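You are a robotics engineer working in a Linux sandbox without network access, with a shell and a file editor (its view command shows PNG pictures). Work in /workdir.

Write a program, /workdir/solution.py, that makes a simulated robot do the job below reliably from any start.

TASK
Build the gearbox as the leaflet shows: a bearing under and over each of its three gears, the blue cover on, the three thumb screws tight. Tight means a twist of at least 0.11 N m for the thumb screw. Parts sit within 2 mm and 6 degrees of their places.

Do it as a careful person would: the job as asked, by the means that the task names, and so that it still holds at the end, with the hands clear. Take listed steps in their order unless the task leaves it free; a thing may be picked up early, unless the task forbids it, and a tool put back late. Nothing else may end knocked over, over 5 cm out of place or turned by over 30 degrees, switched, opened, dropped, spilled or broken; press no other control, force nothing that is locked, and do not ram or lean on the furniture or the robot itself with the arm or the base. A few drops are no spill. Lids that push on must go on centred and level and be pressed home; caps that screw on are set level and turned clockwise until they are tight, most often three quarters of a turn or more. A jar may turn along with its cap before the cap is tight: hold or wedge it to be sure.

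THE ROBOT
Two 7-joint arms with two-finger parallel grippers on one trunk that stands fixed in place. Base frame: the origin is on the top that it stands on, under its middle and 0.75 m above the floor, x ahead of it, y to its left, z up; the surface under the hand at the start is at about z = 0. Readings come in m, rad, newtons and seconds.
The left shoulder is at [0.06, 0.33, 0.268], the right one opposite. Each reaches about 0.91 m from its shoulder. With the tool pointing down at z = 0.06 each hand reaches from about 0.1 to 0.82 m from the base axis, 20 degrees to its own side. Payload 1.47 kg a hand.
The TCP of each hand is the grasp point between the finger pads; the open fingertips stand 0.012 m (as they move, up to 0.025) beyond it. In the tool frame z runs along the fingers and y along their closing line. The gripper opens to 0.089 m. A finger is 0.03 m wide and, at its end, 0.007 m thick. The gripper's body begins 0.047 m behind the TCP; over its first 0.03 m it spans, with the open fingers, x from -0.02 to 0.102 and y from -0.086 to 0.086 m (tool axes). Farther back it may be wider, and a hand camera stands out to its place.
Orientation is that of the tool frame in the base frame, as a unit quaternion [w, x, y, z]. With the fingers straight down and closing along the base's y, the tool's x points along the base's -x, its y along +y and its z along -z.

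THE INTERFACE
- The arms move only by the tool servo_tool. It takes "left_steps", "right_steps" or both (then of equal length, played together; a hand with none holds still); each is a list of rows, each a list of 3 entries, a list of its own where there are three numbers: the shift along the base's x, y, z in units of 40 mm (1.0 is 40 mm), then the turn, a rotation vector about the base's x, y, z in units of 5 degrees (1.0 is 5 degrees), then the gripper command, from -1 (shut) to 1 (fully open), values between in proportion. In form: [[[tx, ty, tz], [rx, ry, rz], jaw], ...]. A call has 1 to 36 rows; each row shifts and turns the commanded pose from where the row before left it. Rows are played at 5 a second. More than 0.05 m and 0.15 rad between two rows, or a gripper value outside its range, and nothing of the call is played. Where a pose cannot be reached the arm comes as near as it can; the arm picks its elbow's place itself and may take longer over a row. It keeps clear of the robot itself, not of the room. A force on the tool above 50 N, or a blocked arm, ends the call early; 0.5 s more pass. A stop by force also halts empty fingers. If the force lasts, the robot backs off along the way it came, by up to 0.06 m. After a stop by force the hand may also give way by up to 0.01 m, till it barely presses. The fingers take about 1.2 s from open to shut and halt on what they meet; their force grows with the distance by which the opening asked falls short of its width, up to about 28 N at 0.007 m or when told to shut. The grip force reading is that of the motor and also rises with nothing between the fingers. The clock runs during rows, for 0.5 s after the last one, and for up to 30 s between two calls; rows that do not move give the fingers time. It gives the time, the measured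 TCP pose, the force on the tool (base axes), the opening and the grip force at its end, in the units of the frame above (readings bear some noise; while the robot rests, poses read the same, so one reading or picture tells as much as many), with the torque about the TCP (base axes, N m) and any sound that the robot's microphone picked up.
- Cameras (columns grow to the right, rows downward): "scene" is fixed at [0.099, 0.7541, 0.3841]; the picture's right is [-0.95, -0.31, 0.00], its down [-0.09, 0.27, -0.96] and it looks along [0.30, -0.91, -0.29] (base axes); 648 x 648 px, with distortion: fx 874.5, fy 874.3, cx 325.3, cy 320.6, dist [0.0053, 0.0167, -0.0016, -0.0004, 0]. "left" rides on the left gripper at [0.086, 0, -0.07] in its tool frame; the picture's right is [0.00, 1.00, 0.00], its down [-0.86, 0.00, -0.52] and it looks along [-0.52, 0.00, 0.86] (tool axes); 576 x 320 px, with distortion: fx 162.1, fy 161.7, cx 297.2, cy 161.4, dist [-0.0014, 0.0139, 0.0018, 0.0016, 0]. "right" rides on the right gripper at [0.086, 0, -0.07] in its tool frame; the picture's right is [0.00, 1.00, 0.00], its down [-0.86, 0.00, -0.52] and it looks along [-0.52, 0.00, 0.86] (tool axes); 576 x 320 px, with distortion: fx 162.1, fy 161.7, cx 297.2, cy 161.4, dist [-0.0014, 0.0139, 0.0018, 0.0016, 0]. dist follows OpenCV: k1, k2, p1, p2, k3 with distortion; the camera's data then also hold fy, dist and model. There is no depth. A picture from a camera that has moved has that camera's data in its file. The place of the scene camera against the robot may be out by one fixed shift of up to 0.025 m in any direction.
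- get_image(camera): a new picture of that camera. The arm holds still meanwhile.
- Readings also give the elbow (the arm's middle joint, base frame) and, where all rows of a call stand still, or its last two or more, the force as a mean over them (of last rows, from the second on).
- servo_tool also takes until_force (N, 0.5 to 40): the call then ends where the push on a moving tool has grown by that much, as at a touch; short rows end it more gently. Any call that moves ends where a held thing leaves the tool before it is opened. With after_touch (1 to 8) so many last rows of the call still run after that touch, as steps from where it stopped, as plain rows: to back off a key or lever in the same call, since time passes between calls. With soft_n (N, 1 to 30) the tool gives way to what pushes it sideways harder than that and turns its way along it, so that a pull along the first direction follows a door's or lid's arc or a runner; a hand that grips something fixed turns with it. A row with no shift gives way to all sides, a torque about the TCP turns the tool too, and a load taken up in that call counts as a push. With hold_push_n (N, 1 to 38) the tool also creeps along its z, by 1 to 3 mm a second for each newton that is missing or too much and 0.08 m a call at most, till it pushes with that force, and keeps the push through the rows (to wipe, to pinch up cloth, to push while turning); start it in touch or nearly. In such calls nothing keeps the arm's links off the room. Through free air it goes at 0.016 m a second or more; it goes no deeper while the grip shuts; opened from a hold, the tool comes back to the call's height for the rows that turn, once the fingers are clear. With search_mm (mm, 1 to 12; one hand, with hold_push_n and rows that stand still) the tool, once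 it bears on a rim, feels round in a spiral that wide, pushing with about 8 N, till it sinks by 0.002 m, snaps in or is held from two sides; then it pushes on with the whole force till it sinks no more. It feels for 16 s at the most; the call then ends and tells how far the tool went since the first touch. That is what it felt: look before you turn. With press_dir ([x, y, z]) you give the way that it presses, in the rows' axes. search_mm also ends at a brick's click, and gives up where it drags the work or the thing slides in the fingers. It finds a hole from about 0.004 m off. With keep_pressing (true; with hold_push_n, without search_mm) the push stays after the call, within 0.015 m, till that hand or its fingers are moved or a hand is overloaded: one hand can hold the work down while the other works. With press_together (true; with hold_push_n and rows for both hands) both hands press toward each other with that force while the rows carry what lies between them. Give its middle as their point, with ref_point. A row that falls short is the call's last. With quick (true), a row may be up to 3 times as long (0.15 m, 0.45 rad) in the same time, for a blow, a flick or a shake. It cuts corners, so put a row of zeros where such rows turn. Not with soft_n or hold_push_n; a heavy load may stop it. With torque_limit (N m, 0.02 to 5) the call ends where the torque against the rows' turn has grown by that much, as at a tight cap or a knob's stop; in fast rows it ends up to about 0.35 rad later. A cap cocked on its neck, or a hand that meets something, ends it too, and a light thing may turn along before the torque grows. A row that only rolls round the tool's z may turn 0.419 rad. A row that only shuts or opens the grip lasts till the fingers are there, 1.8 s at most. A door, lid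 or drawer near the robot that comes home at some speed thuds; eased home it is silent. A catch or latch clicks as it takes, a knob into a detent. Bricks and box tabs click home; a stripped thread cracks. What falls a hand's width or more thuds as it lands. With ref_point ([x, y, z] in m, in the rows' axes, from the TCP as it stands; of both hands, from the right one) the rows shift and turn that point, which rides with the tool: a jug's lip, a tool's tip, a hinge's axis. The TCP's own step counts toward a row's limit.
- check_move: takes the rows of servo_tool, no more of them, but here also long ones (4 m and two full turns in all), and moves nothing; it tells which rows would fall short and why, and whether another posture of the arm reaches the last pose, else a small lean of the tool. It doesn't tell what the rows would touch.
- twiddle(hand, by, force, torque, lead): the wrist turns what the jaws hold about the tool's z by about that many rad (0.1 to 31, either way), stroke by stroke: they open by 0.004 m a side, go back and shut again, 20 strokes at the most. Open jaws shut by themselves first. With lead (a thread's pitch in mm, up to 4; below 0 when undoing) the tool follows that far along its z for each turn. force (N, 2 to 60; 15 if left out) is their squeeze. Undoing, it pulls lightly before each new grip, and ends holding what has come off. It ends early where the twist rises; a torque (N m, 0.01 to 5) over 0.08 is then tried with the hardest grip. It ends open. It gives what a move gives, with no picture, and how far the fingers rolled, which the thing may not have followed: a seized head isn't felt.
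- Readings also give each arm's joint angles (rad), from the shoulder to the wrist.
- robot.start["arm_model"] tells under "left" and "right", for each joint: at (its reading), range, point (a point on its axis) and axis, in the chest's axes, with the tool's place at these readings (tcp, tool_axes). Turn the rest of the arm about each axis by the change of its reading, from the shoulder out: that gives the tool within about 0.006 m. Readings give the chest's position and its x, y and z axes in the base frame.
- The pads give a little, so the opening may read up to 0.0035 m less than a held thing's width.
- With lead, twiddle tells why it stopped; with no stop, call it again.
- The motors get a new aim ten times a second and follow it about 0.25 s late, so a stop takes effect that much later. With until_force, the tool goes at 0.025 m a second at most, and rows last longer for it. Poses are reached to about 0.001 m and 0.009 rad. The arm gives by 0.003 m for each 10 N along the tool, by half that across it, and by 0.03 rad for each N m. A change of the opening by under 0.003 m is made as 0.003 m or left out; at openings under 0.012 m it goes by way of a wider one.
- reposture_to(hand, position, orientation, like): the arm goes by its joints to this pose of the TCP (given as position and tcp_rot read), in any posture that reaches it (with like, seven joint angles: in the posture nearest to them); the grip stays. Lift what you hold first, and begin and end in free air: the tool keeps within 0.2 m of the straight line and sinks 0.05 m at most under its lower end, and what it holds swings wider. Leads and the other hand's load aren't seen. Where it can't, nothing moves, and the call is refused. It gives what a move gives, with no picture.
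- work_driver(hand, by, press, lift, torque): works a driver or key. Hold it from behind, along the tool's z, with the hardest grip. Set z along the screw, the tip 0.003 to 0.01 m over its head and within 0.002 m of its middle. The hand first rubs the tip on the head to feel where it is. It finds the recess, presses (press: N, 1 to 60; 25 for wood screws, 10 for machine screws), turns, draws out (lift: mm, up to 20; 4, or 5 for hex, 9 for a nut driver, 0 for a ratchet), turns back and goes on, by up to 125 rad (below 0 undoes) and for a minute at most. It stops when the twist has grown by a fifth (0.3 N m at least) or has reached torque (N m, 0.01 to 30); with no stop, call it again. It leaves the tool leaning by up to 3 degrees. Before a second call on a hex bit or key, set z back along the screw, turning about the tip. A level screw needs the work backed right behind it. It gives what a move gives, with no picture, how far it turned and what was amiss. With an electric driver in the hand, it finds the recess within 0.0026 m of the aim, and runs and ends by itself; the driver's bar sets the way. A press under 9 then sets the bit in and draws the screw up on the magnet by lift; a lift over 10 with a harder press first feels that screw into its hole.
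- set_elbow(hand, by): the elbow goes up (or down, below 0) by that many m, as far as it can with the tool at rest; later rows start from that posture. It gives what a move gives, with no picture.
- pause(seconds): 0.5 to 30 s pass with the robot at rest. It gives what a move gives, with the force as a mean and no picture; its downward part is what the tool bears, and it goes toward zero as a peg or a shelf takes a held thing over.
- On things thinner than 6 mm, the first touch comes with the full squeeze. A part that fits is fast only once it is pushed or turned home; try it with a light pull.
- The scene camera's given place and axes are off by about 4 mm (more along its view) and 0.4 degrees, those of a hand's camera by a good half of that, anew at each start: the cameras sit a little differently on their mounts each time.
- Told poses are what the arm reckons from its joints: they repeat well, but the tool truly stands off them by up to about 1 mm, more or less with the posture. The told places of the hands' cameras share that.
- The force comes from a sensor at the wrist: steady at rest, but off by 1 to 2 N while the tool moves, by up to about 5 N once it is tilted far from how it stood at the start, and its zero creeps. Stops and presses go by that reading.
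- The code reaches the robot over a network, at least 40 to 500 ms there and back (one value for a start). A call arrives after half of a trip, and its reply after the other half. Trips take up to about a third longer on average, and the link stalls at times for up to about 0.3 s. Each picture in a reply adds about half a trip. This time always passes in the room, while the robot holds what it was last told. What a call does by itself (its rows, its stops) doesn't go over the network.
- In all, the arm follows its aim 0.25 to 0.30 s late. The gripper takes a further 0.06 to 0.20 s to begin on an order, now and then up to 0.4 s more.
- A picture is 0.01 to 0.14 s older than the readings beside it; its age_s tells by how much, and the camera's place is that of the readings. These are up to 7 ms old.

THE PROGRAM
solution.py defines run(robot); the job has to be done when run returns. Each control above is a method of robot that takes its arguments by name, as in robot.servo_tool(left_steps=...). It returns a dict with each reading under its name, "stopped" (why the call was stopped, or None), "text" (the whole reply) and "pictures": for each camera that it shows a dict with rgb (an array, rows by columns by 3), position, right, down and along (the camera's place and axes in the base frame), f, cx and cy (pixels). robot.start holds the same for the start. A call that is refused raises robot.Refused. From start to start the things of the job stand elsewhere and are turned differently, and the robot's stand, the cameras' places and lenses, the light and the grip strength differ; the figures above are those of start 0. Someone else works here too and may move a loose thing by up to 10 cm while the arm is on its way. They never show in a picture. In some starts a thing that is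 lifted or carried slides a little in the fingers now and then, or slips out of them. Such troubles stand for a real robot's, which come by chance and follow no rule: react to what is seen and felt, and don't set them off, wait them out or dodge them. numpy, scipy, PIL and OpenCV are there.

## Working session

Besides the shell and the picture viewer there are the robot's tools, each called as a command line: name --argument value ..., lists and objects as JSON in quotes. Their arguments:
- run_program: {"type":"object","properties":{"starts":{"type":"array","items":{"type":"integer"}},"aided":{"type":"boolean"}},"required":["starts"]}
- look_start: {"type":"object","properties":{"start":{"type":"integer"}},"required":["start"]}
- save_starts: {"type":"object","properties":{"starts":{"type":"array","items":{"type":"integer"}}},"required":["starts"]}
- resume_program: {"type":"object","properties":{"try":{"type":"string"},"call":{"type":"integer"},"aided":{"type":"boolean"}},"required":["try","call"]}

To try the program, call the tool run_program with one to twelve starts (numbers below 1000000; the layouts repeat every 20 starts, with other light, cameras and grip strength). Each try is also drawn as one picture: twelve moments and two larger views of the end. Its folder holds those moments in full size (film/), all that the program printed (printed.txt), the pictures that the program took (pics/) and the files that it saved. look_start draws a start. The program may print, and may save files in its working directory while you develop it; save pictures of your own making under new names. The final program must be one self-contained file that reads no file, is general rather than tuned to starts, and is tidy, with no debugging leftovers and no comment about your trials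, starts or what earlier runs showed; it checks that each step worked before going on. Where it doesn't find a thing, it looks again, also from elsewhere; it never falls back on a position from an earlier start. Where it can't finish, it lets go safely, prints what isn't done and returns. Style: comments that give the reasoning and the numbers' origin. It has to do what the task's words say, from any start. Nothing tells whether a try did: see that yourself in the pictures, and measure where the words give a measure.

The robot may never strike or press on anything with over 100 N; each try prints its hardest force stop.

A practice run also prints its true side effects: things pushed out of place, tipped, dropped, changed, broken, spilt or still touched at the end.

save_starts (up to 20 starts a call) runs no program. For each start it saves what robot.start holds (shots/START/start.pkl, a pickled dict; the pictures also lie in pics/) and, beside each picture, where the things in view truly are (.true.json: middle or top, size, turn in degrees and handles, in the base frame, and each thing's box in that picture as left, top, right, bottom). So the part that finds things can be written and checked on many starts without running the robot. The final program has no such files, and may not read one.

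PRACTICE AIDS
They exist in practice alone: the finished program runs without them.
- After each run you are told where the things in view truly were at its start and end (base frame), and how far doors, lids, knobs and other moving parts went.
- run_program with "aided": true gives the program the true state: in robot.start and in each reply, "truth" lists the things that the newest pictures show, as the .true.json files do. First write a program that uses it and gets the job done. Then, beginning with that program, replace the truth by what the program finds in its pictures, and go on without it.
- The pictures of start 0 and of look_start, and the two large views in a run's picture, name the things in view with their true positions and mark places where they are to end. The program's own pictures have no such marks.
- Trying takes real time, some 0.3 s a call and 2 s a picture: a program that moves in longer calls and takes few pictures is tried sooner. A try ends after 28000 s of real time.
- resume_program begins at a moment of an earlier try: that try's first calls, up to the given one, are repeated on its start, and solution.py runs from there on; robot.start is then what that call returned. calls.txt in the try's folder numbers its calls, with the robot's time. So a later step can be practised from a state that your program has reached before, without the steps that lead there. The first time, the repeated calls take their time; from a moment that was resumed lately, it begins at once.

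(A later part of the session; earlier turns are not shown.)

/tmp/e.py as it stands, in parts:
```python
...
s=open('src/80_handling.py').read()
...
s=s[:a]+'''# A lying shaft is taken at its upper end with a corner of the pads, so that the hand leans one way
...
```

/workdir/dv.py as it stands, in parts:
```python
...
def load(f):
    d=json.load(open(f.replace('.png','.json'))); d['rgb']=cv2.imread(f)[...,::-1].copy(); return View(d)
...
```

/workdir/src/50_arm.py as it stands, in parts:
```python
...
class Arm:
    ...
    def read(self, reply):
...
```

```bash
cd /workdir && md5sum solution.py /tmp/final_035.py && ls runs/035_start302 runs/035_start302/film && for r in runs/035_*; do echo $r; cat $r/printed.txt; done
```

```text
5138bedf9954dcce122418108f6781c1  solution.py
5138bedf9954dcce122418108f6781c1  /tmp/final_035.py
runs/035_start302:
calls.txt
film
film.png
pics
printed.txt
solution.py

runs/035_start302/film:
00_0s.png
01_56s.png
02_104s.png
03_168s.png
04_292s.png
05_450s.png
06_691s.png
07_855s.png
08_1054s.png
09_1300s.png
10_1672s.png
11_2039s.png
runs/035_start300
Trying again: the idler gear slipped out of the fingers
The gearbox is built, and its three screws are tight.
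runs/035_start301
The gearbox is built, and its three screws are tight.
runs/035_start302
Trying again: the top shaft slipped out of the fingers
Trying again: the cover has slid in the fingers
Trying again: the cover slipped out of the fingers
The gearbox is built, and its three screws are tight.
runs/035_start303
Trying again: the small bearing slipped out of the fingers
The gearbox is built, and its three screws are tight.
runs/035_start304
Trying again: the thumb screw has moved
The gearbox is built, and its three screws are tight.
runs/035_start305
Trying again: the thumb screw had to be dragged
The gearbox is built, and its three screws are tight.
```

View /workdir/runs/035_start302/film.png

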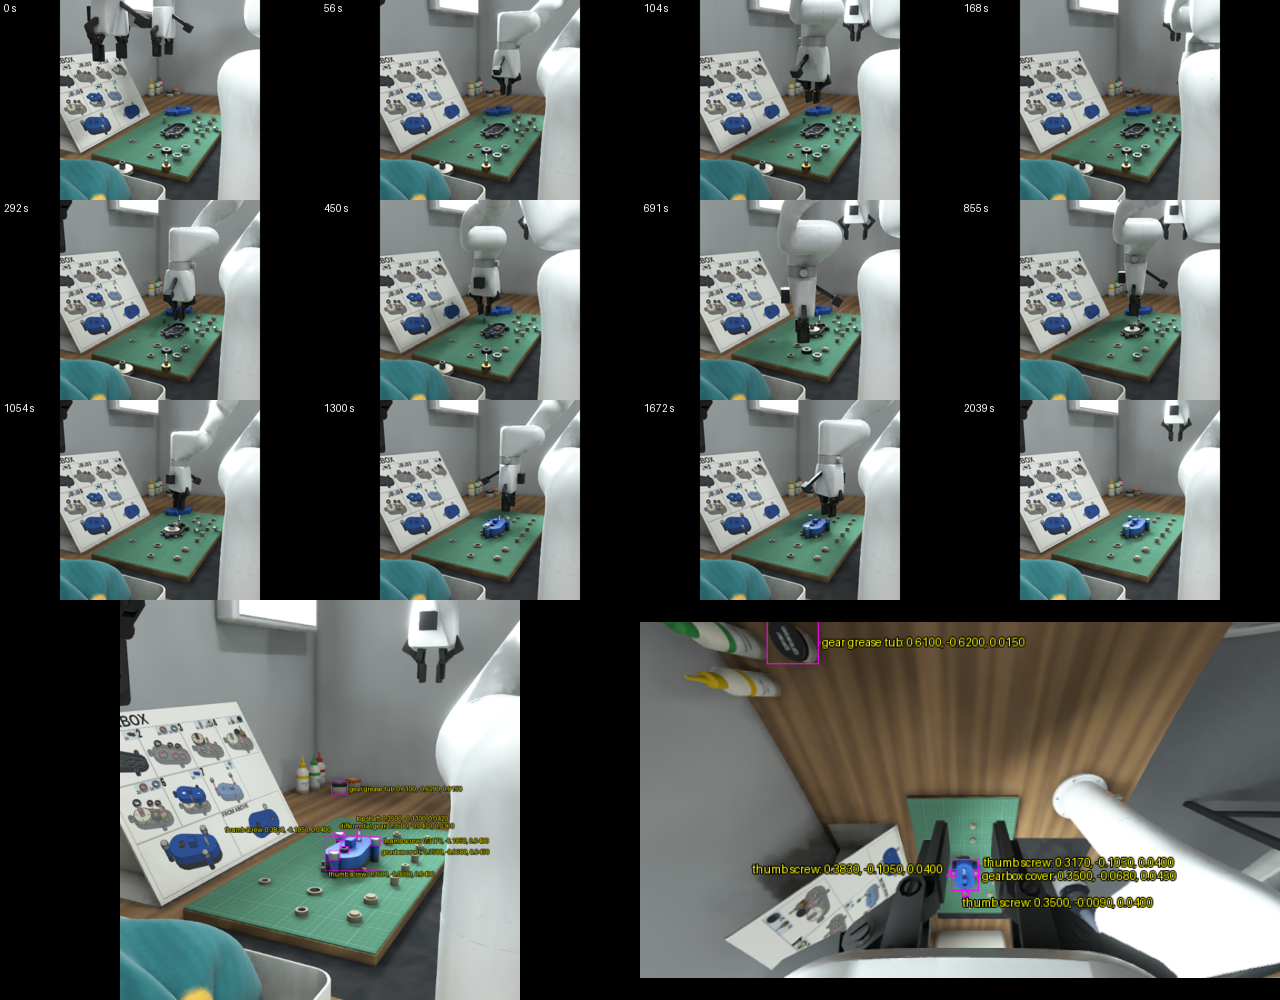

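run_program --starts '[306,307,308,309,310,311,312]'

```text
start 306: the program ran to its end; ended at 1916 s after 1157 calls; force stops 0; side effects: none; picture: runs/036_start306/film.png
truly, at the start (base frame, m): large bearing middle [0.265, 0.055, 0.028], turned -90.0 degrees; large bearing middle [0.265, 0.115, 0.028], turned -90.0 degrees; small bearing middle [0.265, -0.2, 0.028], turned -90.0 degrees; small bearing middle [0.265, -0.25, 0.028], turned -90.0 degrees; small bearing middle [0.325, -0.2, 0.028], turned -90.0 degrees; small bearing middle [0.325, -0.25, 0.028], turned -90.0 degrees; differential gear middle [0.275, 0.2, 0.02], turned -171.0 degrees; idler shaft middle [0.476, 0.131, 0.028], turned -42.0 degrees; idler gear middle [0.215, 0.102, 0.021], turned 66.0 degrees; top shaft middle [0.193, 0.015, 0.022], turned 95.0 degrees; gearbox cover middle [0.422, -0.239, 0.032], turned -90.0 degrees; thumb screw middle [0.315, 0.068, 0.024], turned -151.0 degrees; thumb screw middle [0.182, -0.17, 0.008], turned 145.0 degrees; thumb screw middle [0.221, -0.109, 0.024], turned 13.0 degrees; lower gearbox half middle [0.35, -0.069, 0.023], turned -90.0 degrees; gearbox parts board middle [0.35, -0.075, 0.015], turned -90.0 degrees
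truly, at the end (base frame, m): differential gear middle [0.349, -0.048, 0.036], turned 161.0 degrees; top shaft middle [0.349, -0.11, 0.042], turned 110.0 degrees; gearbox cover middle [0.35, -0.069, 0.045], turned -90.0 degrees; thumb screw middle [0.316, -0.105, 0.04], turned 145.0 degrees; thumb screw middle [0.382, -0.105, 0.04], turned 51.0 degrees; thumb screw middle [0.35, -0.009, 0.04], turned 76.0 degrees; gear grease tub middle [0.61, -0.62, 0.015], turned -85.0 degrees
Trying again: the small bearing slipped out of the fingers
The gearbox is built, and its three screws are tight.

start 307: the program ran to its end; ended at 2029 s after 1168 calls; force stops 0; side effects: none; picture: runs/036_start307/film.png
truly, at the start (base frame, m): large bearing middle [0.265, 0.155, 0.028], turned -90.0 degrees; large bearing middle [0.265, 0.215, 0.028], turned -90.0 degrees; small bearing middle [0.265, -0.1, 0.028], turned -90.0 degrees; small bearing middle [0.265, -0.15, 0.028], turned -90.0 degrees; small bearing middle [0.325, -0.1, 0.028], turned -90.0 degrees; small bearing middle [0.325, -0.15, 0.028], turned -90.0 degrees; differential gear middle [0.212, -0.087, 0.033], turned -8.0 degrees; idler shaft middle [0.197, 0.265, 0.012], turned 54.0 degrees; idler gear middle [0.18, 0.225, 0.005], turned 99.0 degrees; top shaft middle [0.465, 0.247, 0.038], turned -3.0 degrees; gearbox cover middle [0.422, -0.139, 0.032], turned -90.0 degrees; thumb screw middle [0.429, 0.12, 0.024], turned 36.0 degrees; thumb screw middle [0.475, 0.181, 0.024], turned 115.0 degrees; thumb screw middle [0.183, 0.166, 0.008], turned 147.0 degrees; lower gearbox half middle [0.35, 0.031, 0.023], turned -90.0 degrees; gearbox parts board middle [0.35, 0.025,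 0.015], turned -90.0 degrees
truly, at the end (base frame, m): differential gear middle [0.349, 0.053, 0.036], turned 23.0 degrees; top shaft middle [0.349, -0.01, 0.042], turned -48.0 degrees; gearbox cover middle [0.35, 0.031, 0.045], turned -90.0 degrees; thumb screw middle [0.349, 0.091, 0.04], turned 36.0 degrees; thumb screw middle [0.317, -0.005, 0.04], turned -153.0 degrees; thumb screw middle [0.383, -0.005, 0.04], turned 98.0 degrees; gear grease tub middle [0.61, -0.52, 0.015], turned -85.0 degrees; copper grease tub middle [0.595, -0.585, 0.015], turned -100.0 degrees
The gearbox is built, and its three screws are tight.

start 308: the program ran to its end; ended at 2303 s after 1301 calls; force stops 0; side effects: none; picture: runs/036_start308/film.png
truly, at the start (base frame, m): large bearing middle [0.265, 0.205, 0.028], turned -90.0 degrees; large bearing middle [0.265, 0.265, 0.028], turned -90.0 degrees; small bearing middle [0.265, -0.05, 0.028], turned -90.0 degrees; small bearing middle [0.265, -0.1, 0.028], turned -90.0 degrees; small bearing middle [0.325, -0.05, 0.028], turned -90.0 degrees; small bearing middle [0.325, -0.1, 0.028], turned -90.0 degrees; differential gear middle [0.195, -0.023, 0.02], turned 120.0 degrees; idler shaft middle [0.39, 0.262, 0.028], turned 132.0 degrees; idler gear middle [0.255, 0.35, 0.005], turned 83.0 degrees; top shaft middle [0.418, 0.014, 0.038], turned -116.0 degrees; gearbox cover middle [0.414, -0.127, 0.032], turned 65.0 degrees; thumb screw middle [0.452, 0.003, 0.024], turned 109.0 degrees; thumb screw middle [0.332, 0.33, 0.024], turned 65.0 degrees; thumb screw middle [0.288, 0.141, 0.024], turned -113.0 degrees; gearbox leaflet middle [0.611, 0.03, 0.133], turned -90.0 degrees; lower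 gearbox half middle [0.35, 0.081, 0.023], turned -90.0 degrees
truly, at the end (base frame, m): differential gear middle [0.35, 0.103, 0.036], turned 154.0 degrees; top shaft middle [0.35, 0.039, 0.042], turned -115.0 degrees; gearbox cover middle [0.35, 0.081, 0.045], turned -90.0 degrees; thumb screw middle [0.318, 0.045, 0.04], turned 155.0 degrees; thumb screw middle [0.384, 0.045, 0.04], turned 26.0 degrees; thumb screw middle [0.35, 0.141, 0.04], turned -49.0 degrees; gear grease tub middle [0.61, -0.47, 0.015], turned -85.0 degrees; copper grease tub middle [0.595, -0.535, 0.015], turned -100.0 degrees
Trying again: the small bearing slipped out of the fingers
The gearbox is built, and its three screws are tight.

start 309: the program ran to its end; ended at 2089 s after 1046 calls; force stops 0; side effects: none; picture: runs/036_start309/film.png
truly, at the start (base frame, m): large bearing middle [0.265, 0.105, 0.028], turned -90.0 degrees; large bearing middle [0.265, 0.165, 0.028], turned -90.0 degrees; small bearing middle [0.265, -0.15, 0.028], turned -90.0 degrees; small bearing middle [0.265, -0.2, 0.028], turned -90.0 degrees; small bearing middle [0.325, -0.15, 0.028], turned -90.0 degrees; small bearing middle [0.325, -0.2, 0.028], turned -90.0 degrees; differential gear middle [0.371, 0.261, 0.017], turned 55.0 degrees; idler shaft middle [0.415, 0.141, 0.028], turned -20.0 degrees; idler gear middle [0.416, 0.019, 0.021], turned 177.0 degrees; top shaft middle [0.188, -0.002, 0.022], turned -4.0 degrees; gearbox cover middle [0.422, -0.189, 0.032], turned -90.0 degrees; thumb screw middle [0.437, 0.075, 0.024], turned 1.0 degrees; thumb screw middle [0.211, 0.175, 0.024], turned 93.0 degrees; thumb screw middle [0.361, -0.134, 0.024],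 turned -28.0 degrees; lower gearbox half middle [0.35, -0.019, 0.023], turned -90.0 degrees; gearbox parts board middle [0.35, -0.025, 0.015], turned -90.0 degrees
truly, at the end (base frame, m): differential gear middle [0.351, 0.003, 0.036], turned 24.0 degrees; top shaft middle [0.349, -0.06, 0.042], turned 9.0 degrees; gearbox cover middle [0.35, -0.019, 0.045], turned -91.0 degrees; thumb screw middle [0.317, -0.055, 0.04], turned -12.0 degrees; thumb screw middle [0.383, -0.056, 0.04], turned -52.0 degrees; thumb screw middle [0.351, 0.04, 0.04], turned 42.0 degrees; gear grease tub middle [0.61, -0.57, 0.015], turned -85.0 degrees; copper grease tub middle [0.595, -0.635, 0.015], turned -100.0 degrees
The gearbox is built, and its three screws are tight.

start 310: the program ran to its end; ended at 1799 s after 1118 calls; force stops 0; side effects: none; picture: runs/036_start310/film.png
truly, at the start (base frame, m): large bearing middle [0.265, 0.055, 0.028], turned -90.0 degrees; large bearing middle [0.265, 0.115, 0.028], turned -90.0 degrees; small bearing middle [0.265, -0.2, 0.028], turned -90.0 degrees; small bearing middle [0.265, -0.25, 0.028], turned -90.0 degrees; small bearing middle [0.325, -0.2, 0.028], turned -90.0 degrees; small bearing middle [0.325, -0.25, 0.028], turned -90.0 degrees; differential gear middle [0.171, 0.11, 0.017], turned -105.0 degrees; idler shaft middle [0.369, 0.125, 0.028], turned -105.0 degrees; idler gear middle [0.457, 0.178, 0.021], turned -112.0 degrees; top shaft middle [0.327, 0.212, 0.022], turned 19.0 degrees; gearbox cover middle [0.422, -0.239, 0.032], turned -90.0 degrees; thumb screw middle [0.251, 0.212, 0.008], turned -40.0 degrees; thumb screw middle [0.412, -0.102, 0.024], turned -113.0 degrees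; thumb screw middle [0.432, 0.02, 0.024], turned -73.0 degrees; gearbox leaflet middle [0.63, -0.075, 0.133], turned -90.0 degrees; lower gearbox half middle [0.35, -0.069, 0.023], turned -90.0 degrees
truly, at the end (base frame, m): differential gear middle [0.35, -0.047, 0.036], turned -134.0 degrees; top shaft middle [0.351, -0.11, 0.042], turned -10.0 degrees; gearbox cover middle [0.35, -0.069, 0.045], turned -90.0 degrees; thumb screw middle [0.383, -0.105, 0.04], turned -58.0 degrees; thumb screw middle [0.35, -0.009, 0.04], turned -139.0 degrees; thumb screw middle [0.317, -0.105, 0.04], turned -77.0 degrees; gear grease tub middle [0.61, -0.62, 0.015], turned -85.0 degrees
The gearbox is built, and its three screws are tight.

start 311: the program ran to its end; ended at 1994 s after 1271 calls; force stops 0; side effects: none; picture: runs/036_start311/film.png
truly, at the start (base frame, m): large bearing middle [0.215, 0.105, 0.028], turned -90.0 degrees; large bearing middle [0.215, 0.165, 0.028], turned -90.0 degrees; small bearing middle [0.215, -0.15, 0.028], turned -90.0 degrees; small bearing middle [0.215, -0.2, 0.028], turned -90.0 degrees; small bearing middle [0.275, -0.15, 0.028], turned -90.0 degrees; small bearing middle [0.275, -0.2, 0.028], turned -90.0 degrees; differential gear middle [0.124, 0.16, 0.017], turned -71.0 degrees; idler shaft middle [0.376, 0.027, 0.028], turned -28.0 degrees; idler gear middle [0.377, -0.032, 0.021], turned -22.0 degrees; top shaft middle [0.271, 0.099, 0.038], turned 131.0 degrees; gearbox cover middle [0.372, -0.189, 0.032], turned -90.0 degrees; thumb screw middle [0.17, -0.077, 0.024], turned 29.0 degrees; thumb screw middle [0.273, 0.225, 0.024], turned 151.0 degrees; thumb screw middle [0.333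, 0.181, 0.024], turned -116.0 degrees; gearbox leaflet middle [0.582, 0.009, 0.133], turned -90.0 degrees; lower gearbox half middle [0.3, -0.019, 0.023], turned -90.0 degrees
truly, at the end (base frame, m): differential gear middle [0.3, 0.004, 0.036], turned -105.0 degrees; top shaft middle [0.3, -0.06, 0.042], turned 115.0 degrees; gearbox cover middle [0.3, -0.019, 0.045], turned -90.0 degrees; thumb screw middle [0.3, 0.041, 0.04], turned 47.0 degrees; thumb screw middle [0.333, -0.055, 0.04], turned 47.0 degrees; thumb screw middle [0.267, -0.055, 0.04], turned 148.0 degrees; gear grease tub middle [0.56, -0.57, 0.015], turned -85.0 degrees; copper grease tub middle [0.545, -0.635, 0.015], turned -100.0 degrees; thin shock oil bottle middle [0.645, -0.515, 0.051], turned -115.0 degrees; medium shock oil bottle middle [0.636, -0.567, 0.051], turned -90.0 degrees
The gearbox is built, and its three screws are tight.

start 312: the program ran to its end; ended at 2109 s after 1406 calls; force stops 0; side effects: none; picture: runs/036_start312/film.png
truly, at the start (base frame, m): large bearing middle [0.265, 0.105, 0.028], turned -90.0 degrees; large bearing middle [0.265, 0.165, 0.028], turned -90.0 degrees; small bearing middle [0.265, -0.15, 0.028], turned -90.0 degrees; small bearing middle [0.265, -0.2, 0.028], turned -90.0 degrees; small bearing middle [0.325, -0.15, 0.028], turned -90.0 degrees; small bearing middle [0.325, -0.2, 0.028], turned -90.0 degrees; differential gear middle [0.196, 0.092, 0.02], turned 104.0 degrees; idler shaft middle [0.216, -0.035, 0.028], turned -134.0 degrees; idler gear middle [0.195, 0.206, 0.005], turned -148.0 degrees; top shaft middle [0.454, 0.266, 0.022], turned 39.0 degrees; gearbox cover middle [0.422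, -0.189, 0.032], turned -90.0 degrees; thumb screw middle [0.186, -0.123, 0.008], turned -64.0 degrees; thumb screw middle [0.303, 0.134, 0.024], turned -72.0 degrees; thumb screw middle [0.439, 0.2, 0.024], turned 62.0 degrees; gearbox leaflet middle [0.608, -0.018, 0.133], turned -89.0 degrees; lower gearbox half middle [0.35, -0.019, 0.023], turned -90.0 degrees
truly, at the end (base frame, m): differential gear middle [0.35, 0.004, 0.036], turned 146.0 degrees; top shaft middle [0.35, -0.06, 0.042], turned -7.0 degrees; gearbox cover middle [0.35, -0.019, 0.045], turned -90.0 degrees; thumb screw middle [0.317, -0.055, 0.04], turned 176.0 degrees; thumb screw middle [0.351, 0.041, 0.04], turned -47.0 degrees; thumb screw middle [0.383, -0.055, 0.04], turned 13.0 degrees; gear grease tub middle [0.61, -0.57, 0.015], turned -85.0 degrees; copper grease tub middle [0.595, -0.635, 0.015], turned -100.0 degrees
Trying again: the large bearing slipped out of the fingers
Trying again: the large bearing had to be dragged
Trying again: the large bearing had to be dragged
Trying again: the fingers did not close on the large bearing as they should
Trying again: the large bearing had to be dragged
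Trying again: the large bearing had to be dragged
Trying again: the hands cannot get at the large bearing
The gearbox is built, and its three screws are tight.
```

```bash
cd /workdir && ls runs/036_start312/pics/*.png | wc -l && python3 - <<'EOF'
import glob, json, numpy as np, re
fs=sorted(glob.glob('/workdir/runs/036_start312/pics/*.json'), key=lambda f:int(f.split('/')[-1].split('_')[0]))
print(open(fs[5]).read()[:400])
print(' '.join('%s(%d,%d,%d)'%(f.split('/')[-1][:-5].replace('_left','L').replace('_right','R'),*(np.array(json.load(open(f))['position'])*1000)) for f in fs if 170<int(f.split('/')[-1].split('_')[0])<1000))
EOF
```

```text
232
{"position": [0.4323, 0.0101, 0.1702], "right": [0.0734, -0.9973, -0.0062], "down": [-0.8529, -0.066, 0.5179], "along": [-0.5169, -0.0328, -0.8555], "f": 162.1, "cx": 297.2, "cy": 161.4, "fy": 161.7, "dist": [-0.0014, 0.0139, 0.0018, 0.0016, 0], "model": "radial", "age_s": 0.032}
173L(189,-285,199) 176L(189,-366,199) 185L(369,159,149) 188L(344,77,149) 192L(259,79,149) 199L(414,132,149) 202L(495,161,149) 206L(489,246,149) 214L(394,-151,151) 217L(340,-220,151) 221L(260,-183,151) 238R(348,-61,134) 245R(349,32,137) 266R(353,11,164) 270R(419,-43,164) 273R(296,-212,152) 276R(335,-136,152) 279R(270,-79,153) 287R(265,-64,134) 294R(349,50,138) 317R(350,35,164) 320R(418,-16,164) 323R(319,59,152) 326R(323,146,153) 330R(240,172,152) 337R(222,179,133) 346R(345,74,165) 350R(417,25,165) 353R(390,-54,150) 356R(417,26,150) 359R(345,73,149) 362R(280,-1,195) 365R(297,49,195) 368R(344,73,195) 372R(396,55,195) 375R(420,8,195) 378R(402,-44,195) 381R(400,-85,165) 385R(411,0,165) 388R(413,-26,164) 391R(398,-111,165) 394R(393,-20,156) 397R(395,65,156) 400R(312,88,156) 418L(258,-15,145) 426L(283,-65,164) 429L(359,-105,165) 432L(356,-131,163) 435L(283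,-86,164) 438L(273,-9,155) 441L(351,-47,156) 444L(407,18,155) 448L(259,-20,143) 454L(284,-65,164) 457L(358,-107,164) 460L(356,-130,164) 463L(284,-86,163) 466L(277,-14,152) 469L(354,-50,152) 473L(409,13,152) 481L(278,-45,131) 492L(293,-81,163) 496L(377,-101,163) 499L(374,-126,163) 502L(292,-103,164) 505L(286,-30,151) 508L(372,-46,150) 511L(409,30,150) 514L(269,-34,136) 522L(283,-64,164) 525L(359,-106,164) 528L(356,-131,163) 531L(284,-85,165) 534L(275,-16,148) 537L(353,-53,149) 540L(410,12,149) 544L(268,-36,136) 552L(283,-65,162) 555L(359,-105,164) 558L(357,-131,164) 561L(283,-85,164) 564L(274,-17,149) 567L(352,-56,149) 570L(407,10,150) 574L(419,-1,163) 577L(363,-66,163) 586L(343,-68,163) 589L(416,-19,164) 592L(413,-62,164) 595L(391,20,164) 598L(392,-5,163) 601L(414,-88,165) 605L(270,7,151) 608L(270,-77,151) 611L(188,-100,152) 618L(192,-117,141) 626L(348,-121,147) 640L(341,-105,163) 643L(415,-62,164) 646L(244,141,149) 649L(255,56,149) 652L(175,22,149) 662L(267,91,136) 672L(402,128,97) 679L(369,109,156) 682L(357,24,156) 685L(272,13,156) 692L(307,-11,149) 699L(350,-81,156) 710L(345,-67,162) 713L(415,-18,165) 721L(445,335,149) 724L(518,290,148) 727L(493,207,149) 733L(512,205,146) 743L(350,-144,155) 754L(357,-129,163) 757L(285,-86,164) 777R(275,229,175) 780R(194,277,151) 783R(125,223,151) 801R(289,206,90) 811R(447,42,138) 818R(446,32,150) 821R(447,116,150) 824R(365,142,150) 830R(392,160,128) 836R(349,51,158) 847R(350,35,165) 850R(420,-15,165) 854R(338,-268,153) 857R(395,-203,152) 860R(348,-131,152) 867R(348,-116,134) 873R(349,50,156) 884R(351,36,165) 887R(418,-15,165) 903L(333,-210,152) 906L(270,-271,151) 909L(197,-225,151) 916L(241,-283,133) 922L(352,-145,174) 936L(358,-129,164) 940L(284,-85,163) 943L(206,122,152) 946L(289,98,151) 949L(306,220,151) 959L(285,82,133) 965L(349,-83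,163) 981L(344,-67,164) 984L(417,-18,164) 987L(465,-134,157) 990L(485,-219,158) 993L(408,-259,157)
```

View /workdir/runs/036_start312/film.png

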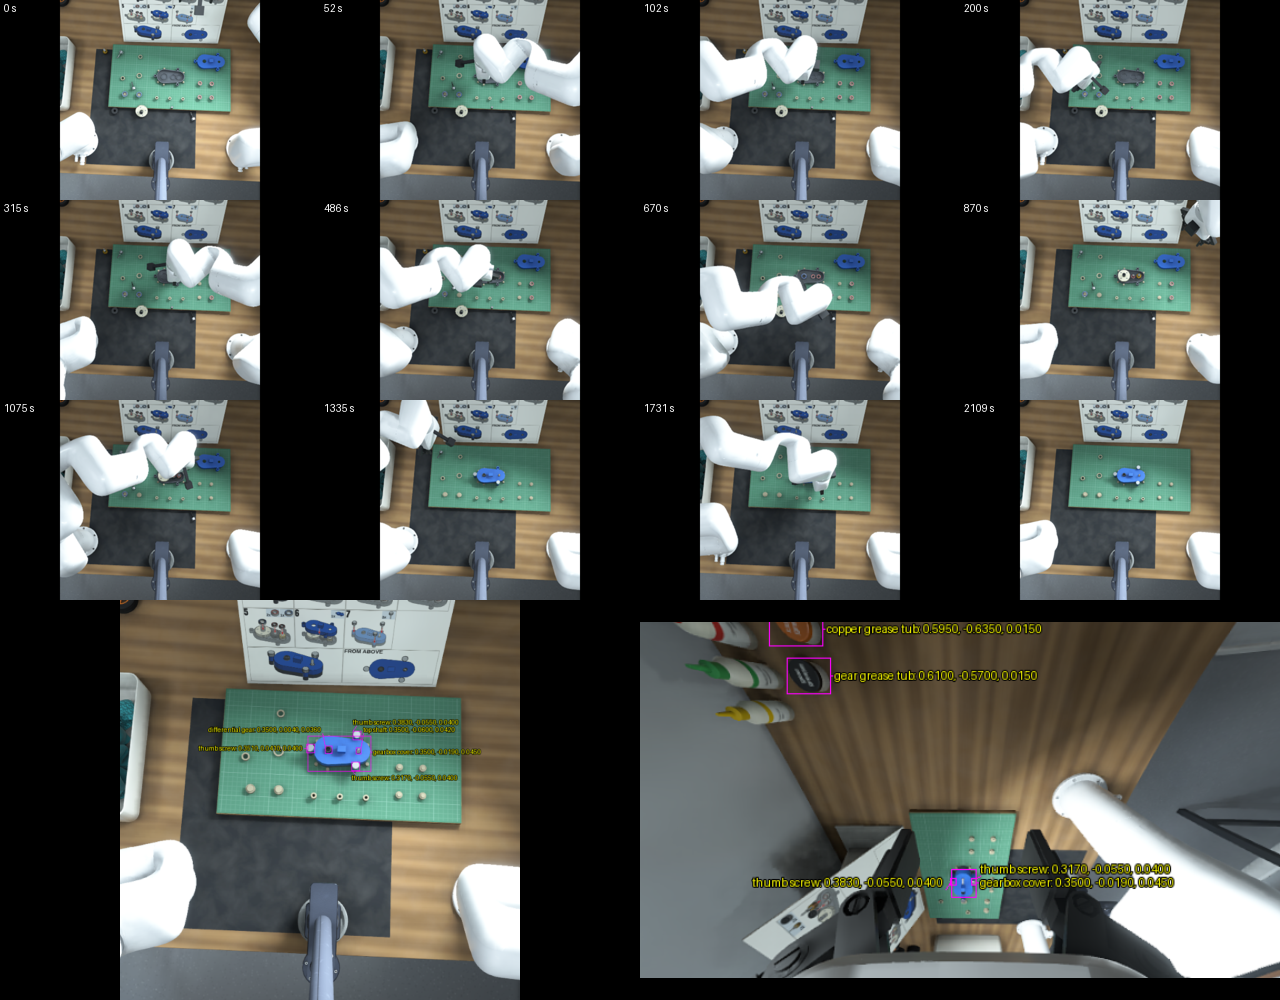

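```bash
cd /workdir && python3 - <<'EOF'
import glob, json, numpy as np, cv2
def crop(n, target=(0.35,0.003,0.025), half=42, zoom=3):
    f=glob.glob('/workdir/runs/036_start312/pics/%d_*.json'%n)[0]
    j=json.load(open(f)); im=cv2.imread(f[:-5]+'.png')
    q=np.array([j['right'],j['down'],j['along']])@(np.array(target)-j['position'])
    u,v=int(j['cx']+j['f']*q[0]/q[2]),int(j['cy']+j['f']*q[1]/q[2])
    im=cv2.copyMakeBorder(im,200,200,200,200,cv2.BORDER_CONSTANT)
    c=cv2.resize(im[v+200-half:v+200+half,u+200-half:u+200+half],None,fx=zoom,fy=zoom,interpolation=cv2.INTER_CUBIC)
    cv2.putText(c,str(n),(4,16),0,0.55,(0,255,255),1); return c
ns=[320,353,397,441,469,508,537,567,574,577,586,589,598,640,643]
t=[crop(n) for n in ns]
cv2.imwrite('/tmp/m312.png',np.vstack([np.hstack(t[i:i+5]) for i in (0,5,10)]))
EOF
```

```text
(no output)
```

View /tmp/m312.png

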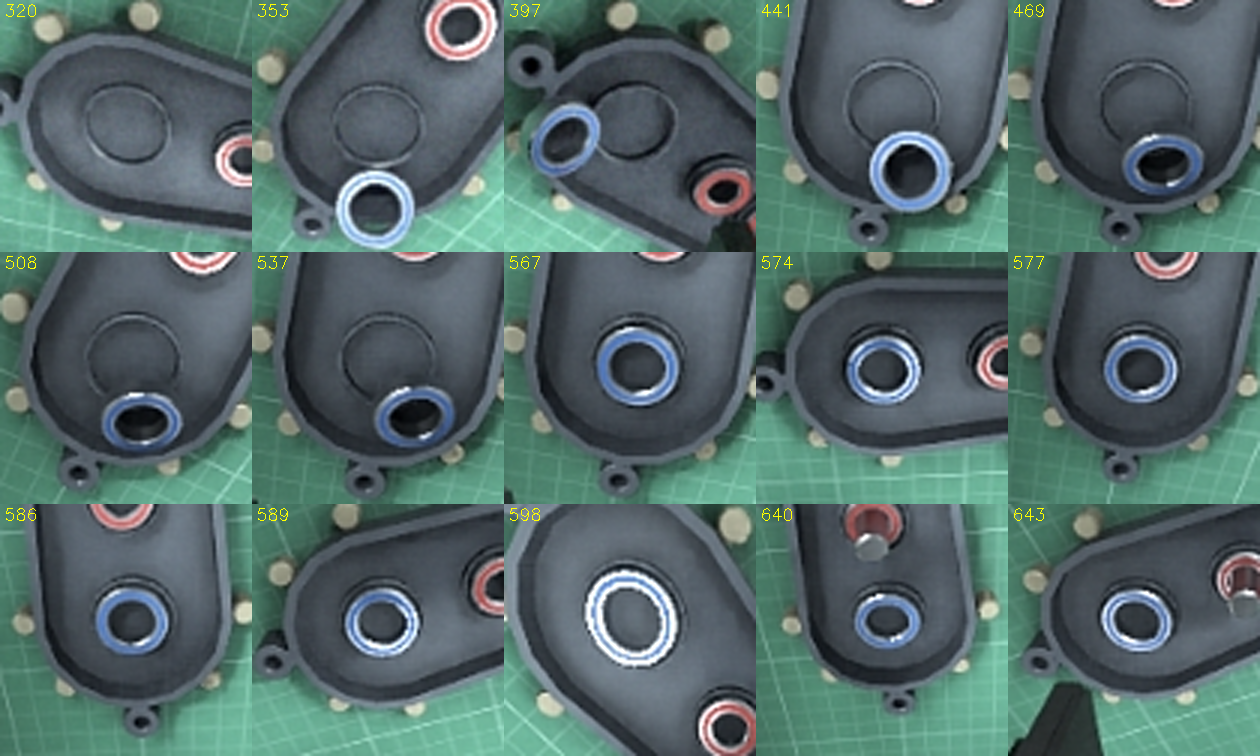

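run_program --starts '[313,314,315,316,317,318,319]'

```text
start 313: the program ran to its end; ended at 2091 s after 1198 calls; force stops 0; side effects: none; picture: runs/037_start313/film.png
truly, at the start (base frame, m): large bearing middle [0.215, 0.105, 0.028], turned -90.0 degrees; large bearing middle [0.215, 0.165, 0.028], turned -90.0 degrees; small bearing middle [0.215, -0.15, 0.028], turned -90.0 degrees; small bearing middle [0.215, -0.2, 0.028], turned -90.0 degrees; small bearing middle [0.275, -0.15, 0.028], turned -90.0 degrees; small bearing middle [0.275, -0.2, 0.028], turned -90.0 degrees; differential gear middle [0.378, 0.222, 0.033], turned 158.0 degrees; idler shaft middle [0.167, 0.059, 0.028], turned 159.0 degrees; idler gear middle [0.27, 0.205, 0.021], turned 7.0 degrees; top shaft middle [0.313, 0.085, 0.038], turned -171.0 degrees; gearbox cover middle [0.372, -0.189, 0.032], turned -90.0 degrees; thumb screw middle [0.11, -0.119, 0.008], turned -50.0 degrees; thumb screw middle [0.319, 0.159, 0.024], turned -65.0 degrees; thumb screw middle [0.28, 0.163, 0.024], turned 159.0 degrees; gearbox leaflet middle [0.569, 0.01, 0.133], turned -94.0 degrees; lower gearbox half middle [0.3, -0.019, 0.023], turned -90.0 degrees
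truly, at the end (base frame, m): differential gear middle [0.299, 0.003, 0.036], turned 129.0 degrees; top shaft middle [0.3, -0.06, 0.042], turned 175.0 degrees; gearbox cover middle [0.3, -0.019, 0.045], turned -90.0 degrees; thumb screw middle [0.267, -0.055, 0.04], turned 94.0 degrees; thumb screw middle [0.3, 0.042, 0.04], turned 177.0 degrees; thumb screw middle [0.333, -0.054, 0.04], turned 44.0 degrees; gear grease tub middle [0.56, -0.57, 0.015], turned -85.0 degrees; copper grease tub middle [0.545, -0.635, 0.015], turned -100.0 degrees; thin shock oil bottle middle [0.645, -0.515, 0.051], turned -115.0 degrees; medium shock oil bottle middle [0.636, -0.567, 0.051], turned -90.0 degrees
The gearbox is built, and its three screws are tight.

start 314: the program ran to its end; ended at 1631 s after 1365 calls; force stops 0; side effects: none; picture: runs/037_start314/film.png
truly, at the start (base frame, m): large bearing middle [0.215, 0.105, 0.028], turned -90.0 degrees; large bearing middle [0.215, 0.165, 0.028], turned -90.0 degrees; small bearing middle [0.215, -0.15, 0.028], turned -90.0 degrees; small bearing middle [0.215, -0.2, 0.028], turned -90.0 degrees; small bearing middle [0.275, -0.15, 0.028], turned -90.0 degrees; small bearing middle [0.275, -0.2, 0.028], turned -90.0 degrees; differential gear middle [0.319, 0.254, 0.019], turned 104.0 degrees; idler shaft middle [0.312, -0.145, 0.028], turned 38.0 degrees; idler gear middle [0.133, 0.096, 0.005], turned 168.0 degrees; top shaft middle [0.141, 0.043, 0.022], turned -67.0 degrees; gearbox cover middle [0.32, -0.301, 0.027], turned 6.0 degrees; thumb screw middle [0.143, -0.122, 0.008], turned -61.0 degrees; thumb screw middle [0.238, 0.255, 0.018], turned 108.0 degrees; thumb screw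 middle [0.433, 0.047, 0.024], turned -34.0 degrees; gearbox leaflet middle [0.559, 0.001, 0.133], turned -90.0 degrees; lower gearbox half middle [0.3, -0.019, 0.023], turned -90.0 degrees
truly, at the end (base frame, m): large bearing middle [0.301, 0.003, 0.04], turned -105.0 degrees; small bearing middle [0.301, -0.06, 0.039], turned -103.0 degrees; small bearing middle [0.301, -0.06, 0.022], turned -105.0 degrees; small bearing middle [0.301, -0.036, 0.04], turned -75.0 degrees; differential gear middle [0.3, 0.003, 0.036], turned 58.0 degrees; idler shaft middle [0.301, -0.036, 0.031], turned 37.0 degrees; idler gear middle [0.301, -0.036, 0.031], turned -32.0 degrees; top shaft middle [0.301, -0.06, 0.042], turned -172.0 degrees; gearbox cover middle [0.256, -0.363, 0.016], turned 1.0 degrees; thumb screw middle [0.143, -0.122, 0.008], turned -61.0 degrees; thumb screw middle [0.238, 0.255, 0.018], turned 108.0 degrees; thumb screw middle [0.433, 0.047, 0.024], turned -34.0 degrees; gear grease tub middle [0.56, -0.57, 0.015], turned -85.0 degrees; copper grease tub middle [0.545, -0.635, 0.015], turned -100.0 degrees; thin shock oil bottle middle [0.645, -0.515, 0.051], turned -115.0 degrees; medium shock oil bottle middle [0.636, -0.567, 0.051], turned -90.0 degrees
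Trying again: the idler gear slipped out of the fingers
Trying again: the small bearing slipped out of the fingers
Trying again: the hands cannot get at the cover
Trying again: the hands cannot get at the cover
Trying again: the hands cannot get at the cover
Trying again: the hands cannot get at the cover
Trying again: the hands cannot get at the cover
Trying again: the hands cannot get at the cover
Trying again: the hands cannot get at the cover
Trying again: the hands cannot get at the cover
Trying again: the hands cannot get at the cover
Trying again: the hands cannot get at the cover
Trying again: the hands cannot get at the cover
Trying again: the hands cannot get at the cover
Trying again: the hands cannot get at the cover
Giving up: the cover could not be put in
Not in place: the cover, thumb screw 1, thumb screw 2, thumb screw 3
Not tight: thumb screw 1, thumb screw 2, thumb screw 3

start 315: the program ran to its end; ended at 1967 s after 1201 calls; force stops 0; side effects: none; picture: runs/037_start315/film.png
truly, at the start (base frame, m): large bearing middle [0.215, 0.105, 0.028], turned -90.0 degrees; large bearing middle [0.215, 0.165, 0.028], turned -90.0 degrees; small bearing middle [0.215, -0.15, 0.028], turned -90.0 degrees; small bearing middle [0.215, -0.2, 0.028], turned -90.0 degrees; small bearing middle [0.275, -0.15, 0.028], turned -90.0 degrees; small bearing middle [0.275, -0.2, 0.028], turned -90.0 degrees; differential gear middle [0.336, 0.266, 0.017], turned -33.0 degrees; idler shaft middle [0.183, 0.091, 0.028], turned 30.0 degrees; idler gear middle [0.142, -0.017, 0.005], turned -104.0 degrees; top shaft middle [0.173, -0.068, 0.038], turned -177.0 degrees; gearbox cover middle [0.372, -0.189, 0.032], turned -90.0 degrees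; thumb screw middle [0.397, 0.209, 0.024], turned 120.0 degrees; thumb screw middle [0.146, 0.094, 0.008], turned -13.0 degrees; thumb screw middle [0.13, -0.114, 0.008], turned -132.0 degrees; gearbox leaflet middle [0.57, -0.042, 0.133], turned -87.0 degrees; lower gearbox half middle [0.3, -0.019, 0.023], turned -90.0 degrees
truly, at the end (base frame, m): differential gear middle [0.3, 0.003, 0.036], turned -78.0 degrees; top shaft middle [0.3, -0.06, 0.042], turned -162.0 degrees; gearbox cover middle [0.3, -0.019, 0.045], turned -90.0 degrees; thumb screw middle [0.333, -0.055, 0.04], turned 14.0 degrees; thumb screw middle [0.267, -0.055, 0.04], turned -155.0 degrees; thumb screw middle [0.301, 0.041, 0.04], turned 95.0 degrees; gear grease tub middle [0.56, -0.57, 0.015], turned -85.0 degrees; copper grease tub middle [0.545, -0.635, 0.015], turned -100.0 degrees; thin shock oil bottle middle [0.645, -0.515, 0.051], turned -115.0 degrees; medium shock oil bottle middle [0.636, -0.567, 0.051], turned -90.0 degrees
The gearbox is built, and its three screws are tight.

start 316: the program ran to its end; ended at 1924 s after 1128 calls; force stops 0; side effects: none; picture: runs/037_start316/film.png
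truly, at the start (base frame, m): large bearing middle [0.265, 0.155, 0.028], turned -90.0 degrees; large bearing middle [0.265, 0.215, 0.028], turned -90.0 degrees; small bearing middle [0.265, -0.1, 0.028], turned -90.0 degrees; small bearing middle [0.265, -0.15, 0.028], turned -90.0 degrees; small bearing middle [0.325, -0.1, 0.028], turned -90.0 degrees; small bearing middle [0.325, -0.15, 0.028], turned -90.0 degrees; differential gear middle [0.195, 0.028, 0.02], turned -10.0 degrees; idler shaft middle [0.318, 0.147, 0.028], turned 143.0 degrees; idler gear middle [0.427, 0.281, 0.021], turned -14.0 degrees; top shaft middle [0.275, 0.036, 0.038], turned -10.0 degrees; gearbox cover middle [0.422, -0.139, 0.032], turned -90.0 degrees; thumb screw middle [0.195, 0.24, 0.008], turned -13.0 degrees; thumb screw middle [0.476, 0.155, 0.024], turned 3.0 degrees; thumb screw middle [0.163, 0.134, 0.008], turned 142.0 degrees; gearbox leaflet middle [0.62, 0.053, 0.133], turned -91.0 degrees; lower gearbox half middle [0.35, 0.031, 0.023], turned -90.0 degrees
truly, at the end (base frame, m): differential gear middle [0.35, 0.053, 0.036], turned -39.0 degrees; top shaft middle [0.351, -0.01, 0.042], turned -26.0 degrees; gearbox cover middle [0.35, 0.031, 0.045], turned -90.0 degrees; thumb screw middle [0.383, -0.005, 0.04], turned 26.0 degrees; thumb screw middle [0.35, 0.091, 0.04], turned 99.0 degrees; thumb screw middle [0.317, -0.005, 0.04], turned 162.0 degrees; gear grease tub middle [0.61, -0.52, 0.015], turned -85.0 degrees; copper grease tub middle [0.595, -0.585, 0.015], turned -100.0 degrees
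The gearbox is built, and its three screws are tight.

start 317: the program ran to its end; ended at 2345 s after 1296 calls; force stops 0; side effects: none; picture: runs/037_start317/film.png
truly, at the start (base frame, m): large bearing middle [0.215, 0.105, 0.028], turned -90.0 degrees; large bearing middle [0.215, 0.165, 0.028], turned -90.0 degrees; small bearing middle [0.215, -0.15, 0.028], turned -90.0 degrees; small bearing middle [0.215, -0.2, 0.028], turned -90.0 degrees; small bearing middle [0.275, -0.15, 0.028], turned -90.0 degrees; small bearing middle [0.275, -0.2, 0.028], turned -90.0 degrees; differential gear middle [0.166, -0.006, 0.033], turned 127.0 degrees; idler shaft middle [0.144, 0.143, 0.012], turned 132.0 degrees; idler gear middle [0.396, 0.138, 0.021], turned 159.0 degrees; top shaft middle [0.235, 0.054, 0.038], turned 88.0 degrees; gearbox cover middle [0.372, -0.189, 0.032], turned -90.0 degrees; thumb screw middle [0.261, 0.225, 0.024], turned -30.0 degrees; thumb screw middle [0.246, 0.271, 0.008], turned 173.0 degrees; thumb screw middle [0.153, 0.081, 0.024], turned 126.0 degrees; gearbox leaflet middle [0.558, -0.05, 0.133], turned -89.0 degrees; lower gearbox half middle [0.3, -0.019, 0.023], turned -90.0 degrees
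truly, at the end (base frame, m): differential gear middle [0.3, 0.004, 0.036], turned 128.0 degrees; top shaft middle [0.3, -0.059, 0.042], turned 75.0 degrees; gearbox cover middle [0.299, -0.018, 0.045], turned -90.0 degrees; thumb screw middle [0.266, -0.054, 0.04], turned 166.0 degrees; thumb screw middle [0.332, -0.054, 0.04], turned 20.0 degrees; thumb screw middle [0.3, 0.042, 0.04], turned -166.0 degrees; gear grease tub middle [0.56, -0.57, 0.015], turned -85.0 degrees; copper grease tub middle [0.545, -0.635, 0.015], turned -100.0 degrees; thin shock oil bottle middle [0.645, -0.515, 0.051], turned -115.0 degrees; medium shock oil bottle middle [0.636, -0.567, 0.051], turned -90.0 degrees
Trying again: the small bearing slipped out of the fingers
The gearbox is built, and its three screws are tight.

start 318: the program ran to its end; ended at 2019 s after 1346 calls; force stops 0; side effects: none; picture: runs/037_start318/film.png
truly, at the start (base frame, m): large bearing middle [0.265, 0.155, 0.028], turned -90.0 degrees; large bearing middle [0.265, 0.215, 0.028], turned -90.0 degrees; small bearing middle [0.265, -0.1, 0.028], turned -90.0 degrees; small bearing middle [0.265, -0.15, 0.028], turned -90.0 degrees; small bearing middle [0.325, -0.1, 0.028], turned -90.0 degrees; small bearing middle [0.325, -0.15, 0.028], turned -90.0 degrees; differential gear middle [0.195, 0.029, 0.02], turned 175.0 degrees; idler shaft middle [0.169, -0.049, 0.012], turned -131.0 degrees; idler gear middle [0.199, 0.225, 0.013], turned 140.0 degrees; top shaft middle [0.416, -0.015, 0.038], turned -146.0 degrees; gearbox cover middle [0.412, -0.142, 0.032], turned 89.0 degrees; thumb screw middle [0.407, 0.149, 0.024], turned 169.0 degrees; thumb screw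 middle [0.385, 0.292, 0.015], turned 79.0 degrees; thumb screw middle [0.315, 0.181, 0.024], turned -89.0 degrees; lower gearbox half middle [0.35, 0.031, 0.023], turned -90.0 degrees; gearbox leaflet middle [0.618, -0.027, 0.133], turned -90.0 degrees
truly, at the end (base frame, m): differential gear middle [0.351, 0.053, 0.036], turned 143.0 degrees; top shaft middle [0.35, -0.01, 0.042], turned -146.0 degrees; gearbox cover middle [0.35, 0.032, 0.045], turned -90.0 degrees; thumb screw middle [0.351, 0.091, 0.04], turned -169.0 degrees; thumb screw middle [0.383, -0.005, 0.04], turned 37.0 degrees; thumb screw middle [0.317, -0.005, 0.04], turned 160.0 degrees; gear grease tub middle [0.61, -0.52, 0.015], turned -85.0 degrees; copper grease tub middle [0.595, -0.585, 0.015], turned -100.0 degrees
Trying again: the idler gear has moved
Trying again: the cover slipped out of the fingers
The gearbox is built, and its three screws are tight.

start 319: the program ran to its end; ended at 1887 s after 1144 calls; force stops 0; side effects: none; picture: runs/037_start319/film.png
truly, at the start (base frame, m): large bearing middle [0.265, 0.055, 0.028], turned -90.0 degrees; large bearing middle [0.265, 0.115, 0.028], turned -90.0 degrees; small bearing middle [0.265, -0.2, 0.028], turned -90.0 degrees; small bearing middle [0.265, -0.25, 0.028], turned -90.0 degrees; small bearing middle [0.325, -0.2, 0.028], turned -90.0 degrees; small bearing middle [0.325, -0.25, 0.028], turned -90.0 degrees; differential gear middle [0.347, 0.22, 0.017], turned 42.0 degrees; idler shaft middle [0.216, -0.005, 0.028], turned -101.0 degrees; idler gear middle [0.239, 0.178, 0.021], turned -176.0 degrees; top shaft middle [0.225, -0.165, 0.038], turned -173.0 degrees; gearbox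 cover middle [0.422, -0.239, 0.032], turned -90.0 degrees; thumb screw middle [0.202, 0.089, 0.024], turned 84.0 degrees; thumb screw middle [0.325, 0.023, 0.024], turned 129.0 degrees; thumb screw middle [0.384, 0.034, 0.024], turned 12.0 degrees; gearbox leaflet middle [0.617, -0.015, 0.133], turned -87.0 degrees; lower gearbox half middle [0.35, -0.069, 0.023], turned -90.0 degrees
truly, at the end (base frame, m): large bearing middle [0.35, -0.046, 0.04], turned -89.0 degrees; differential gear middle [0.35, -0.046, 0.036], turned 14.0 degrees; top shaft middle [0.35, -0.11, 0.042], turned -163.0 degrees; gearbox cover middle [0.35, -0.068, 0.045], turned -90.0 degrees; thumb screw middle [0.383, -0.104, 0.04], turned 50.0 degrees; thumb screw middle [0.349, -0.009, 0.04], turned -148.0 degrees; thumb screw middle [0.317, -0.105, 0.04], turned 121.0 degrees; gear grease tub middle [0.61, -0.62, 0.015], turned -85.0 degrees
Trying again: the small bearing has slid in the fingers
The gearbox is built, and its three screws are tight.
```

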